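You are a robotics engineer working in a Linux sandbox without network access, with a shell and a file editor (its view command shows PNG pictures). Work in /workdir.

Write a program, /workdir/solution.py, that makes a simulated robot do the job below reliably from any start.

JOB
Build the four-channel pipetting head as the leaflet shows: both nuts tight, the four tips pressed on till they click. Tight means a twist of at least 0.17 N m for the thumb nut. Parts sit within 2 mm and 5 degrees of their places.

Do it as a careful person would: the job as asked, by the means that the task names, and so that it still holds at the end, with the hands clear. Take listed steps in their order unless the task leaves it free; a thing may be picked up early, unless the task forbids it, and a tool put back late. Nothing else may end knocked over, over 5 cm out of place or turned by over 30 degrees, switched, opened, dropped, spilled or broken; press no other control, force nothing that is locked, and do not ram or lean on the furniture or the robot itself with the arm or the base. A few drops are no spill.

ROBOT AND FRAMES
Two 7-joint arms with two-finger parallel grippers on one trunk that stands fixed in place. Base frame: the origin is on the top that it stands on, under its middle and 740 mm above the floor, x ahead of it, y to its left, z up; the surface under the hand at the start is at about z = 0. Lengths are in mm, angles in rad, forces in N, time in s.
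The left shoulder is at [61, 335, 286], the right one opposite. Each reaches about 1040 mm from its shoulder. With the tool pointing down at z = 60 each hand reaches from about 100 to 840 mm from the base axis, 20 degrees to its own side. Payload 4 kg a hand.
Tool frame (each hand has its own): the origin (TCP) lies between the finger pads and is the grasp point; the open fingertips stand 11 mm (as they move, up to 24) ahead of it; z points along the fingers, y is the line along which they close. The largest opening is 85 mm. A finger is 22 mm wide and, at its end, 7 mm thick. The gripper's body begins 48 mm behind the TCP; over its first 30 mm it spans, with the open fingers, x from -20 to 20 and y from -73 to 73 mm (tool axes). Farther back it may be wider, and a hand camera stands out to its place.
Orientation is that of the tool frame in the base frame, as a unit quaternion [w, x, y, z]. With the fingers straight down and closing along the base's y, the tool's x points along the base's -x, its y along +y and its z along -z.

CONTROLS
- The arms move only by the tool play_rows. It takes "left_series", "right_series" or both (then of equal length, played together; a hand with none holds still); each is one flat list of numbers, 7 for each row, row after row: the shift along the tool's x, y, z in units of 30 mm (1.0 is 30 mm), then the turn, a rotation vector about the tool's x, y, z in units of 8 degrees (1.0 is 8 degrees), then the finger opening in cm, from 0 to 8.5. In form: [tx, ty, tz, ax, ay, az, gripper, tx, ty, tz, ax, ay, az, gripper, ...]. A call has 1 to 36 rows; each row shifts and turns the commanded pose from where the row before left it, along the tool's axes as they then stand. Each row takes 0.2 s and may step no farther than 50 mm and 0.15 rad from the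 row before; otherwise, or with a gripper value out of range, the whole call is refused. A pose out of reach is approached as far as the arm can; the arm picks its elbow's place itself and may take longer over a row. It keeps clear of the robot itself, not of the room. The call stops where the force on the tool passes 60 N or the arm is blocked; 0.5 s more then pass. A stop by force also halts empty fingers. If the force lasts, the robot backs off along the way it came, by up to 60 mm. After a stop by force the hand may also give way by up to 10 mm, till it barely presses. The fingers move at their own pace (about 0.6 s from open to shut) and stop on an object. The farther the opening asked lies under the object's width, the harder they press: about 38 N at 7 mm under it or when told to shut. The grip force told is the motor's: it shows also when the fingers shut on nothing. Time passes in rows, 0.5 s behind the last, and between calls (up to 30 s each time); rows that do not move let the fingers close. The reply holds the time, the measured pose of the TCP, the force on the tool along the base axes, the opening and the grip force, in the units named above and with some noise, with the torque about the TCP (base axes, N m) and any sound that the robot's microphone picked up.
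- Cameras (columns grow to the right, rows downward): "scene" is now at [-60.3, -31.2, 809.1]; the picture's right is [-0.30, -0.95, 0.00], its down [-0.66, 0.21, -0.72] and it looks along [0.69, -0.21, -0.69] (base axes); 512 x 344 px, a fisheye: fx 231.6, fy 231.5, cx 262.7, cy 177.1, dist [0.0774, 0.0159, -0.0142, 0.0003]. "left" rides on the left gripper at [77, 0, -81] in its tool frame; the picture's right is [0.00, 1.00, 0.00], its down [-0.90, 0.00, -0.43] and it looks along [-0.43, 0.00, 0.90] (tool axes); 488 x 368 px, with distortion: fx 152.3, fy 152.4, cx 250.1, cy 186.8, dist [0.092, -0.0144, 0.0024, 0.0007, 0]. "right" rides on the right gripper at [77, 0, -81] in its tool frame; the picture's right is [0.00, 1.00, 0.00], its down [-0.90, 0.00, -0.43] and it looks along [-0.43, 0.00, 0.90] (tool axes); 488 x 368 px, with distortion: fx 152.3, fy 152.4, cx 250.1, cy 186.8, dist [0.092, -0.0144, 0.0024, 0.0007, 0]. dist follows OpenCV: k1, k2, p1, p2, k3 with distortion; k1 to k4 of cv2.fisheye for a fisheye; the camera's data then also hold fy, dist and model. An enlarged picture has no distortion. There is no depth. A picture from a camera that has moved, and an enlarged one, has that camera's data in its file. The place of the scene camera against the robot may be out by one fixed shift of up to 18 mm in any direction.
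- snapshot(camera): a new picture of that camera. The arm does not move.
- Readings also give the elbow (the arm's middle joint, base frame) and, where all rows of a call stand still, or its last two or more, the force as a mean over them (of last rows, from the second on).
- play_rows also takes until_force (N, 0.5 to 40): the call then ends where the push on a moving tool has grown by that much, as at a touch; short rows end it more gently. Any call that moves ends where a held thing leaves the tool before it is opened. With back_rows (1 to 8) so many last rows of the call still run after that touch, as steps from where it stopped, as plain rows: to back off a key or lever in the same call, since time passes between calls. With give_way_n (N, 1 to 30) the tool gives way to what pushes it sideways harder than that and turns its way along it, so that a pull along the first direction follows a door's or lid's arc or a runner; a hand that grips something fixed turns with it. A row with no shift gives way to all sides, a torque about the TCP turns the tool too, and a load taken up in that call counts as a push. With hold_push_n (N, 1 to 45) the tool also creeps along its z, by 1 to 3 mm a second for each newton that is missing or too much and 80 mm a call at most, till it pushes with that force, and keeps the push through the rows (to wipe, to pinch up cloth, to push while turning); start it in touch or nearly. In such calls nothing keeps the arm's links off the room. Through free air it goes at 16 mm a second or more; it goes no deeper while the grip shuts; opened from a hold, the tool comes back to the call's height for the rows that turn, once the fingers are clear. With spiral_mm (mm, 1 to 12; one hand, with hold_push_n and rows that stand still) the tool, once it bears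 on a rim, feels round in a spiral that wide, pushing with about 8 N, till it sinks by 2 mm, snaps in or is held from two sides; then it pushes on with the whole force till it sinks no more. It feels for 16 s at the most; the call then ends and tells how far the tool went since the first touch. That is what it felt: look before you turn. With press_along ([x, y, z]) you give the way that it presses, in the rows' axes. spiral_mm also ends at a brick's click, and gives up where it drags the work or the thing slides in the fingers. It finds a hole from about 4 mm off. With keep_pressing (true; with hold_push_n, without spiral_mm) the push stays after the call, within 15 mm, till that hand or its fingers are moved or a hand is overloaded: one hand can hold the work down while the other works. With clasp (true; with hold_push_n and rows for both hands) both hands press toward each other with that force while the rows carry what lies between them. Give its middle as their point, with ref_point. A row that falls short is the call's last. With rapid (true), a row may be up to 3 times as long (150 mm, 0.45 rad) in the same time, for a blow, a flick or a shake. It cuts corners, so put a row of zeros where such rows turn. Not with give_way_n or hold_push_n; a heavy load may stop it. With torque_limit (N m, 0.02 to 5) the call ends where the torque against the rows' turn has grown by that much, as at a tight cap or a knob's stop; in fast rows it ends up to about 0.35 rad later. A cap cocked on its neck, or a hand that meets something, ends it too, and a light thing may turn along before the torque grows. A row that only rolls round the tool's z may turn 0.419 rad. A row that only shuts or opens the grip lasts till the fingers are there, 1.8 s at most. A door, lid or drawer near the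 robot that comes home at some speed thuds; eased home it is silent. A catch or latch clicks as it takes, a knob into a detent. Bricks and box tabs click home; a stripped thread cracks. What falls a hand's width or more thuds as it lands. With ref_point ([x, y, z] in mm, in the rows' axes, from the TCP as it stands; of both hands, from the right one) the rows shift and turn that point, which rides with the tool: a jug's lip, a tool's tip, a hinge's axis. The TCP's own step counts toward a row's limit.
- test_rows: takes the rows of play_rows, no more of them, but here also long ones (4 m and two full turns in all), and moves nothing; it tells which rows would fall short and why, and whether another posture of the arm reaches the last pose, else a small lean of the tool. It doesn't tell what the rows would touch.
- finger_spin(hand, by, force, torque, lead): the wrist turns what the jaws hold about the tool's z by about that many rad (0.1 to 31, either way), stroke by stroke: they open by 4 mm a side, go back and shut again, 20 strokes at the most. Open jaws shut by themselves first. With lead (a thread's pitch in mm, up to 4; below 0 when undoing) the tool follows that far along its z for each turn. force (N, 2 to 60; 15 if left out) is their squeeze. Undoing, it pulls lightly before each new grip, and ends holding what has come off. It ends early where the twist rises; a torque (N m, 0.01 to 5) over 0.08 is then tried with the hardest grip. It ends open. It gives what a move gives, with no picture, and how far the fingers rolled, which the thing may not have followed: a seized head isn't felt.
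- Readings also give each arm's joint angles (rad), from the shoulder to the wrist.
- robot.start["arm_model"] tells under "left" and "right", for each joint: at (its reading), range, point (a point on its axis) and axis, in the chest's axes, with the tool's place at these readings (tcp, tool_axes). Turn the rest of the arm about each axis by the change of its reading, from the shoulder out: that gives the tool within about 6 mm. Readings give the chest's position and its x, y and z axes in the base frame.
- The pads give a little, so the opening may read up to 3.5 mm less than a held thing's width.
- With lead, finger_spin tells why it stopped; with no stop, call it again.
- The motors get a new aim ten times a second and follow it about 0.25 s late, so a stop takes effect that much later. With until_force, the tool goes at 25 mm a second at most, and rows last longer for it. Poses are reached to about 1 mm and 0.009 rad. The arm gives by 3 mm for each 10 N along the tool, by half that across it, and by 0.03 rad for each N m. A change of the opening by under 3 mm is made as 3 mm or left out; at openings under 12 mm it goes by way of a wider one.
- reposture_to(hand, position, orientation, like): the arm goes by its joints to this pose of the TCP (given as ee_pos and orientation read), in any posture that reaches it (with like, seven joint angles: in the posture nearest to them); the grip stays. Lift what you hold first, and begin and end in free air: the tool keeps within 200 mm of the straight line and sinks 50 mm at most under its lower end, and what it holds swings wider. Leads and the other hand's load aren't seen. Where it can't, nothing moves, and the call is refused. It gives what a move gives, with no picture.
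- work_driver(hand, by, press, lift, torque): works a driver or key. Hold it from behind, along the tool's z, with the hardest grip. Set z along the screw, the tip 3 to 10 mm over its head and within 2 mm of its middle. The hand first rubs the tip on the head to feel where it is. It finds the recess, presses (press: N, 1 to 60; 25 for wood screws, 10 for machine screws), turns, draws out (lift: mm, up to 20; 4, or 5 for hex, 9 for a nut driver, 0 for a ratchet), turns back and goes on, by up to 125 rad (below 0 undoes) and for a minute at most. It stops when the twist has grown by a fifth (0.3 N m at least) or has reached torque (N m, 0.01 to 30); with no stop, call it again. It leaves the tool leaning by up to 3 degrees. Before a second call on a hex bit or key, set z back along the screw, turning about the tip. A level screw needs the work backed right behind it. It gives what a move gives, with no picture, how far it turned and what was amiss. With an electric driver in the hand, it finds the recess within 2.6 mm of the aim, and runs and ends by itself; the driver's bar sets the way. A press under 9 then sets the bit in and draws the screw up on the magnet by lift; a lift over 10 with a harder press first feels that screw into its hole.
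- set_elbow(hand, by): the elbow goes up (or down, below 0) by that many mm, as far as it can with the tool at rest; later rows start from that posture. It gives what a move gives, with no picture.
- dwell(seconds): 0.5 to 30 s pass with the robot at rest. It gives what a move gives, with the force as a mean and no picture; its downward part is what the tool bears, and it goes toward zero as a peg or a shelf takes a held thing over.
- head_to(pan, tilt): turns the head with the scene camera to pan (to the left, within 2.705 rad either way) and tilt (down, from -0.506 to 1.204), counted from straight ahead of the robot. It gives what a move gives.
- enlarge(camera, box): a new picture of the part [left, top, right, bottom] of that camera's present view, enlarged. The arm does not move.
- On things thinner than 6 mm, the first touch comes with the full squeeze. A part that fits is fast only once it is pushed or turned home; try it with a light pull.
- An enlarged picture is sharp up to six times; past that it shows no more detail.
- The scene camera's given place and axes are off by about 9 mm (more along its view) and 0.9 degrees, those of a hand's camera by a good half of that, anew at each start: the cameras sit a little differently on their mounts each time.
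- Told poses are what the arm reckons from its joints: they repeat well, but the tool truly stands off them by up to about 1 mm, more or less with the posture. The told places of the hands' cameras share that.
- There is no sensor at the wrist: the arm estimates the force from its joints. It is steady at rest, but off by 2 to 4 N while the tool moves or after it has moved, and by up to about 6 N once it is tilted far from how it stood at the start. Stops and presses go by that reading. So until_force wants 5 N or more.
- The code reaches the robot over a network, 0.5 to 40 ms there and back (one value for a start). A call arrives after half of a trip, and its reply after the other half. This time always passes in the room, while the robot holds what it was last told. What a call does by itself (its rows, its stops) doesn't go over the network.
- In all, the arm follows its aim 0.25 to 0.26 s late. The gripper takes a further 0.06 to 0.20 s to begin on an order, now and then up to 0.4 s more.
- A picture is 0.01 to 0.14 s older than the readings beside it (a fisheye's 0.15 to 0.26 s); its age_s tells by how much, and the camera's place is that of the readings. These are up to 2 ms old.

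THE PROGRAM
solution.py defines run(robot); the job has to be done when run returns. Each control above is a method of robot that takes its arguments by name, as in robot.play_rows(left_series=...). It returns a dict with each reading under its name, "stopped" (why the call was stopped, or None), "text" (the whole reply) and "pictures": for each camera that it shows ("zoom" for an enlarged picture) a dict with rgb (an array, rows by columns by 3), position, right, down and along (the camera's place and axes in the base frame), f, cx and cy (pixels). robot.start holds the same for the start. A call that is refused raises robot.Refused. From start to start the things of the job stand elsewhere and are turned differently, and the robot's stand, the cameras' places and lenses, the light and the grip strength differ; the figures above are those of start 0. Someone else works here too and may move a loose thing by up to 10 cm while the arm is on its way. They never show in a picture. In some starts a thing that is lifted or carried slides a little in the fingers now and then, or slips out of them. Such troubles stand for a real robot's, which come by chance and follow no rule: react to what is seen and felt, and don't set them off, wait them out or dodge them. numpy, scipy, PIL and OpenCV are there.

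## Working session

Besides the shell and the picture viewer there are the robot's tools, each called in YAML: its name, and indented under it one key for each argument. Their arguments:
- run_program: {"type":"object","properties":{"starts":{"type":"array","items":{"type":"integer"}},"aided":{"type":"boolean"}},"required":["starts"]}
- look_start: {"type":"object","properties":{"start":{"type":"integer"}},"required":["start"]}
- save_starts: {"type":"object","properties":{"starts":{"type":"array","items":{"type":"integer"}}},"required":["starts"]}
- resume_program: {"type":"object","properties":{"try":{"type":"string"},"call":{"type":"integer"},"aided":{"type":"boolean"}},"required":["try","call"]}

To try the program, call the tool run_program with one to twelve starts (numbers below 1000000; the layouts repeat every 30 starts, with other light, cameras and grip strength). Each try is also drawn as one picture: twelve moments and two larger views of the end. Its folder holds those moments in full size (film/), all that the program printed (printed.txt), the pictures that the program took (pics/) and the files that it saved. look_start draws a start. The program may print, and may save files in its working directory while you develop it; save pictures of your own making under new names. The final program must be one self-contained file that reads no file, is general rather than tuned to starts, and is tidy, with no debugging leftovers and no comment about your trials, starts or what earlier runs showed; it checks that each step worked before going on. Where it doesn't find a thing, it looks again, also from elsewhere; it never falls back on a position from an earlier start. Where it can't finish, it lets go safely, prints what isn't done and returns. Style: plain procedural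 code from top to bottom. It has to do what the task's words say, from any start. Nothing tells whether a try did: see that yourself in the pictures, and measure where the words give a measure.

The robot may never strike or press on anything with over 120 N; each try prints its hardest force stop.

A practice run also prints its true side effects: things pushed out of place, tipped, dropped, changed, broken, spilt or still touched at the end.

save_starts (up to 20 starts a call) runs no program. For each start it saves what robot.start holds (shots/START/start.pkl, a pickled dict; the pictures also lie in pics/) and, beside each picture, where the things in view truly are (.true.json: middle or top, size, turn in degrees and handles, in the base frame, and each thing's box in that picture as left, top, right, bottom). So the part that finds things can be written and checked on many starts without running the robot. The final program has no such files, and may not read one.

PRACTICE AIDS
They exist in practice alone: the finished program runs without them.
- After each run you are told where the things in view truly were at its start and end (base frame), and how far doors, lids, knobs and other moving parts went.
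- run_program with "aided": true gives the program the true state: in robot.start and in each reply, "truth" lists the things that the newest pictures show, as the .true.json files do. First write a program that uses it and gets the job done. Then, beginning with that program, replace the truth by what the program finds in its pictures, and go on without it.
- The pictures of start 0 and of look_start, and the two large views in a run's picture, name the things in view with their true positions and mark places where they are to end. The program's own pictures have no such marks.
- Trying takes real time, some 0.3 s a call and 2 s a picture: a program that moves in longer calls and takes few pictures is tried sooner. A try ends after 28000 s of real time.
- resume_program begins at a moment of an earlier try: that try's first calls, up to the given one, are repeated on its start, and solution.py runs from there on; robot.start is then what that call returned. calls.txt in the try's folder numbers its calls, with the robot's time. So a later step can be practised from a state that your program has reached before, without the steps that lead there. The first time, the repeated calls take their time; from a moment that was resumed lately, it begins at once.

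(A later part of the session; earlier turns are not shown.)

```bash
cd /workdir && for s in 20 21 22 23 24; do echo "== $s"; grep -E 'seat |tightened|  tip |leaning|heard' runs/031_start$s/log.txt | awk '{ if ($3=="seat") printf "%s:%s ", $4,$5; else if ($3=="tightened"||$3=="tip") print; else if ($3=="leaning") print $3,$4; else print $1,$3,$(NF-3),$(NF-2),$(NF-1),$NF }' | cut -c1-220; done
```

```text
== 20
piston:0.59 piston:0.61 piston:0.62 piston:0.53 guide:0.41 ring:0.41 ring:0.40 ring:0.40 ring:0.40 cylinder:0.78 cylinder:0.68 cylinder:0.66 cylinder:0.64 clamp:0.56 nut:0.64  813.4 c435 tightened [279.44 132.68 126.71] 
nut:0.68 1049.0 c474 tightened [280.53 -23.32 128.  ] 
1075.7 play_rows tool got heard: snap
tip:0.65 1107.8 play_rows stopped: None heard: snap
tip:0.61 1139.1 play_rows tool got heard: snap
tip:0.62 1170.3 play_rows tool got heard: snap
tip:0.53 1184.8 c573   tip 0.68 [ 0.24 -0.21 -0.02] tilt 0.1 
1184.8 c573   tip 0.68 [ 0.58 -0.43  0.02] tilt 0.1 
1184.8 c573   tip 0.66 [-0.14 -0.45  0.17] tilt 0.1 
1184.8 c573   tip 0.71 [ 1.73 -0.24  0.49] tilt 2.0 
leaning 1
1213.5 c586   tip 0.69 [ 0.23 -0.2  -0.08] tilt 0.1 
1213.5 c586   tip 0.66 [ 0.48 -0.43  0.07] tilt 0.1 
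1213.5 c586   tip 0.67 [-0.22 -0.42  0.16] tilt 0.1 
1213.5 c586   tip 0.67 [-0.1  -0.11  0.92] tilt 0.1 
leaning 0
== 21
piston:0.49 piston:0.47 piston:0.57 piston:0.38 guide:0.34 ring:0.23 ring:0.42 ring:0.21 ring:0.42 cylinder:0.70 cylinder:0.53 cylinder:0.54 cylinder:0.66 cylinder:0.72 cylinder:0.65 clamp:0.51 nut:0.65  904.0 c498 tight
nut:0.58 1133.9 c542 tightened [ 330.4  -123.75  128.  ] 
1171.3 play_rows stopped: None heard: snap
tip:0.62 1203.6 play_rows stopped: None heard: snap
tip:0.66 1234.9 play_rows tool got heard: snap
tip:0.70 1267.1 play_rows stopped: None heard: snap
tip:0.71 1286.1 c645   tip 0.72 [0.51 1.53 0.23] tilt 1.2 
1286.1 c645   tip 0.67 [ 0.39  0.69 -0.09] tilt 0.4 
1286.1 c645   tip 0.66 [0.35 0.15 0.12] tilt 0.1 
1286.1 c645   tip 0.69 [-0.36  0.36  0.21] tilt 0.5 
leaning 0
== 22
piston:0.64 piston:0.52 piston:0.48 piston:0.54 guide:0.52 ring:0.36 ring:0.37 ring:0.36 ring:0.09 ring:0.38 cylinder:0.72 cylinder:0.69 cylinder:0.66 cylinder:0.60 clamp:0.55 nut:0.64  916.5 c499 tightened [329.88 -67.1
nut:0.65 1146.2 c537 tightened [ 330.28 -223.17  127.57] 
1187.1 play_rows tool got heard: snap
tip:0.67 1224.0 play_rows stopped: None heard: snap
tip:0.60 1256.7 play_rows stopped: None heard: snap
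tip:0.60 1290.1 play_rows tool got heard: snap
tip:0.59 1303.7 c642   tip 0.65 [-0.44 -1.02  0.14] tilt 0.4 
1303.7 c642   tip 0.64 [ 0.03 -0.56  0.39] tilt 0.3 
1303.7 c642   tip 0.65 [ 0.57 -0.21  0.64] tilt 0.0 
1303.7 c642   tip 0.69 [ 0.94 -0.75  0.83] tilt 0.5 
leaning 0
== 23
piston:0.54 piston:0.47 piston:0.48 piston:0.63 guide:0.42 ring:0.38 ring:0.42 ring:0.35 ring:0.77 ring:0.30 cylinder:0.78 cylinder:0.72 cylinder:0.61 cylinder:0.48 clamp:0.59 nut:0.68  937.0 c516 tightened [229.73  83.1
nut:0.70 1173.5 c556 tightened [230.55 -73.09 128.86] 
1198.8 play_rows tool got heard: snap
tip:0.66 1232.4 play_rows tool got heard: snap
tip:0.58 1264.7 play_rows stopped: None heard: snap
tip:0.57 1298.4 play_rows tool got heard: snap
tip:0.50 1312.9 c657   tip 0.62 [-0.14 -0.46  0.18] tilt 0.5 
1312.9 c657   tip 0.65 [ 0.18 -0.4  -0.25] tilt 0.5 
1312.9 c657   tip 0.62 [-0.35  0.02  0.11] tilt 0.2 
1312.9 c657   tip 0.67 [ 0.67 -1.54  0.5 ] tilt 1.6 
leaning 0
== 24
piston:0.60 piston:0.56 piston:0.48 piston:0.41 guide:0.40 ring:0.10 ring:0.38 ring:0.34 ring:0.34 ring:0.31 cylinder:0.77 cylinder:0.72 cylinder:0.72 cylinder:0.62 clamp:0.53 nut:0.67  840.1 c475 tightened [330.21 -66.9
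nut:0.66 1066.4 c513 tightened [ 330.43 -222.95  128.  ] 
1099.3 play_rows stopped: None heard: snap
tip:0.55 1137.7 play_rows tool got heard: snap
tip:0.51 1169.7 play_rows tool got heard: snap
tip:0.59 1202.3 play_rows tool got heard: snap
tip:0.55 1216.0 c617   tip 0.67 [0.2  0.14 0.25] tilt 0.1 
1216.0 c617   tip 0.65 [0.52 0.14 0.67] tilt 0.4 
1216.0 c617   tip 0.63 [ 0.23 -0.08  0.76] tilt 0.2 
1216.0 c617   tip 0.67 [0.36 0.12 0.3 ] tilt 0.4 
leaning 0
```

```bash
cd /workdir && cat dev/ed.py dev/b.sh && awk 'length>120 {print FILENAME":"FNR": "length}' src/*.py | wc -l && awk 'length>120 {print FILENAME":"FNR": "$0}' src/*.py
```

```text
def sub(f,a,b,c=1):
    s=open(f).read(); assert a in s,(f,a); open(f,'w').write(s.replace(a,b,c))
def between(f,start,end,new):
    s=open(f).read(); i=s.index(start); j=s.index(end,i) if end else len(s); open(f,'w').write(s[:i]+new+s[j:])
A,B,C,D,E_,F,G=['/workdir/src/'+n for n in('a_head.py','b_motion.py','c_vision.py','d_survey.py','e_plan.py','f_handle.py','g_run.py')]
#!/bin/bash
cat "$@" > /workdir/solution.py
51
src/a_head.py:40:         "nut": (24.0, 4, 14, (9,)), "tip": (11.6, 12, 34, (25.5,)), "guide": (30.0, 0, 8, (4,)), "clamp": (30.0, 0, 8, (4,))}
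src/b_motion.py:32:     return np.max([0 * kink, (320 - size_of(reach)) / 65, (size_of(reach) - 620) / 100, (220 - size_of(reach[..., :2])) / 120,
src/b_motion.py:62:         balls = np.array([(0, 0, z, radius) for *_, radius, foot, top in SOLIDS[kind] for z in np.linspace(foot, top, 4)])
src/b_motion.py:97:             gap[near] = np.hypot(np.maximum(side, 0), np.maximum(end, 0)) + np.minimum(np.maximum(side, end), 0) - radii[near]
src/b_motion.py:138:     count = int(np.ceil(max(size_of(end[:3, 3] - start[:3, 3]) / step, size_of(turn_of(inverse(start) @ end)) / 0.05, 0.1)))
src/b_motion.py:209:             upright = [clearance(job, hand, [low, *steps(low, high, 8.0)]) for low, high in (corners[:2], corners[:1:-1])]
src/b_motion.py:244:         stops = [way_out(job, hand, start), *[job.ready[hand]] * (detour - 1), way_out(job, hand, goal)] if detour else []
src/c_vision.py:70:         total += share[..., None] * cv2.warpPerspective(tile.rgb, warp, size, None, cv2.INTER_CUBIC, cv2.BORDER_REPLICATE)
src/c_vision.py:155:                 edges.append(segment(here[0] * out + here[1] * UP, after[0] * out + after[1] * UP, gap / max(steep, 0.2)))
src/c_vision.py:179:     return np.vstack([slab_outline(229.7, 79.7, 0, 6.7, eye, 2 * gap, 1), slab_outline(184, 36, None, 30, eye, 2 * gap), *holes])
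src/c_vision.py:226:         whole = edge_map(view) if name == "edges" else view.hidden * 0 + 1 if name == "open" else tint_map(job, view, name)
src/c_vision.py:251:         edges = np.einsum("spk,pk->s", sample(job, view, "edges", blur, points + shifts[:, None]), double * weights / weights.sum())
src/c_vision.py:281:         strip = strip + cv2.remap(view.light, spots.astype(np.float32), None, cv2.INTER_CUBIC, None, cv2.BORDER_REPLICATE) / 3
src/c_vision.py:285:     merit = np.where((middle > left) & (middle >= right), np.sqrt(middle) * np.exp(-0.85 * (marks[2:-2] / reach) ** 2), 0)
src/c_vision.py:296:     thing's middle) allowed, each as long as it is likely to be. With calibrate, the camera's own place is fitted too."""
src/c_vision.py:311:             slopes.append(((project(job, view, points + 1e-3 * np.array(flows)) - pixels) * normals).sum(axis=2).T / 1e-3)
src/d_survey.py:7:     near = [search(job, [view], kind, [pose @ spin(yaw) for yaw in (-0.03, 0, 0.03)], 9, pitch=1.5)[0] for _, pose in rough]
src/d_survey.py:20:     poses = [base @ frame((0, 220, 4), (0, 0, yaw)) @ frame(turn=(np.pi / 3, 0, 0)) for yaw in np.arange(-0.3, 0.31, 0.03)]
src/d_survey.py:35:     """The ways in which a round part may rest, all with their middle at one point. A long one only leans after a fall."""
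src/d_survey.py:42:     return [frame(middle, (0, 0, yaw)) @ frame(turn=(0, tilt, 0)) @ frame(-height_of(kind) / 2 * UP) for tilt, yaw in turns]
src/d_survey.py:46:     """The best few of these rough poses of a round part, each shifted within reach and turned a little about the upright."""
src/d_survey.py:50:         found += search(job, [view], kind, [frame(middle, yaw * UP) @ shifted(pose, -middle) for yaw in (0, -0.08, 0.08)], 4,
src/d_survey.py:101:             fits = [fit(job, [view], kind, resting(job, view, kind, pose), SLIDE_AND_TURN if tilt_of(pose) > 0.1 else SLIDE)
src/d_survey.py:122:     for score, kind, pose in best_first((score - 0.1 * sum(size_of(middle_of(kind, pose) - place) < 30 for place in job.empty),
src/d_survey.py:139:         add_thing(job, "stand", shifted(plates[0].pose, (plates[1].pose - plates[0].pose)[:3, 3] / 2 - ON_STAND * UP), view.camera)
src/e_plan.py:26:     for lean, height, aside, depth, along in product(np.unique([leans, np.negative(leans)]), heights, asides, depths, alongs):
src/e_plan.py:29:         contact = (high - low) * np.mean((np.abs(line[:, 0]) < 11) & (line[:, 2] > -13) & (line[:, 2] < fingertip(width)))
src/e_plan.py:37:     """The cost of each tool pose, together with the poses so many mm (back, up) from it; endless where one is barred."""
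src/e_plan.py:51:     grips = np.array([spin(angle) @ inverse(hold) for angle in np.arange(0, 6.28, np.pi / (16 if kind in PROFILE else 1))])
src/e_plan.py:88:         ways += [(2, frame(5.5 * UP, yaw * UP) @ frame(turn=(0, FALLS_BACK[kind], 0))) for yaw in np.arange(8) * np.pi / 4]
src/e_plan.py:115:                       if not any(np.abs((pose - barred)[:3] / [1, 1, 1, 60]).max() < 0.3 for barred in job.barred[hand])]
src/e_plan.py:123:     """Straight to its seat, if one is given and that can be done; else to stand it on a free spot, or to lay it there."""
src/e_plan.py:147:     ways = [-UP] + [(slant * np.cos(yaw), slant * np.sin(yaw), -1) for slant in (0.3, 0.7) for yaw in np.arange(8) * np.pi / 4]
src/e_plan.py:153:         sight = np.column_stack([eye + np.outer(np.linspace(0, distance - 100, 11), UP), np.linspace(5, distance / 7, 11)])
src/e_plan.py:155:         costs += 2 * (gaps(job.things, poses, sight).min(axis=0) < 0) + size_of(poses[:, :3, 3] - job.aim[hand][:3, 3]) / 700
src/e_plan.py:175:                            @ frame(-fingertip(0) * UP) for turn in np.arange(4) * np.pi / 2 for lean in (0, -0.25, 0.25, -0.6, 0.6)])
src/e_plan.py:177:             room = room_at([other for other in others if other.kind != "table"], [point + length * way + 6 * UP], 100.0)[0]
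src/e_plan.py:178:             costs = hardship(hand, starts, 0.0, job.things, ((0, 0), (0, 20), (0, HOVER))) - room / 10 + 3 * (along != 0)
src/e_plan.py:181:             found += [(cost, hand, start, (length + 7) * way) for cost, start in zip(costs, starts) if np.isfinite(cost)]
src/f_handle.py:16:     return [search(job, [view], kind, [thing.pose], 12)[0][1], *likely_poses(job, view, kind, poses, 26 if fallen else 12, 4)]
src/f_handle.py:99:         rough, free = search(job, views, kind, poses, 16, 6, axes=[z], pitch=0.7), twists([x, 0.5 * y, 3 * z], [0.1 * y])
src/f_handle.py:295:         starts = {hand: tool_pose(hand, apply(job.base[hand], (place, 0, nut.pose[2, 3] + 28)), WOUND_BACK) for hand in HANDS}
src/f_handle.py:321:     free = [[*np.cross(turn, middle_of("tip", np.eye(4))), *turn] for turn in 0.05 * np.eye(3)[:2]] + twists(1.5 * np.eye(3))
src/f_handle.py:324:         pose = fit(job, views, "tip", best_of((scores(job, views, "tip", lean, blur=2.0)[0], lean) for lean in leans)[1], free)[1]
src/f_handle.py:346:     hand = min(HANDS, key=lambda hand: strain(hand, tool_pose(hand, apply(job.base[hand], 250 * UP), 0)) + is_parked(job, hand) / 2)
src/g_run.py:4:     job = SimpleNamespace(robot=robot, reading=robot.start, things=[], held=None, lost_at=None, base={}, parking={}, ready={},
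src/g_run.py:6:                           barred={hand: [] for hand in HANDS}, raised_at=None, first_overview=None, unchanged=None, empty=[],
src/g_run.py:19:     poses = [frame((*base[:2, 3], z), (0, 0, heading(base[:2, 0]) + yaw)) for yaw in (-0.03, 0, 0.03) for z in (-12, 0, 12)]
src/g_run.py:67:     """A stand-in for an overview in which only that is open which is the same as in the first one, and was empty then."""
src/g_run.py:137:     """Sets aside one of the loose parts that keep the planner from finding a way at a thing. Tells whether there was one."""
src/g_run.py:140:     near = [other for distance, other in sorted(near, key=lambda entry: entry[0]) if distance < 150 and other is not thing]
```

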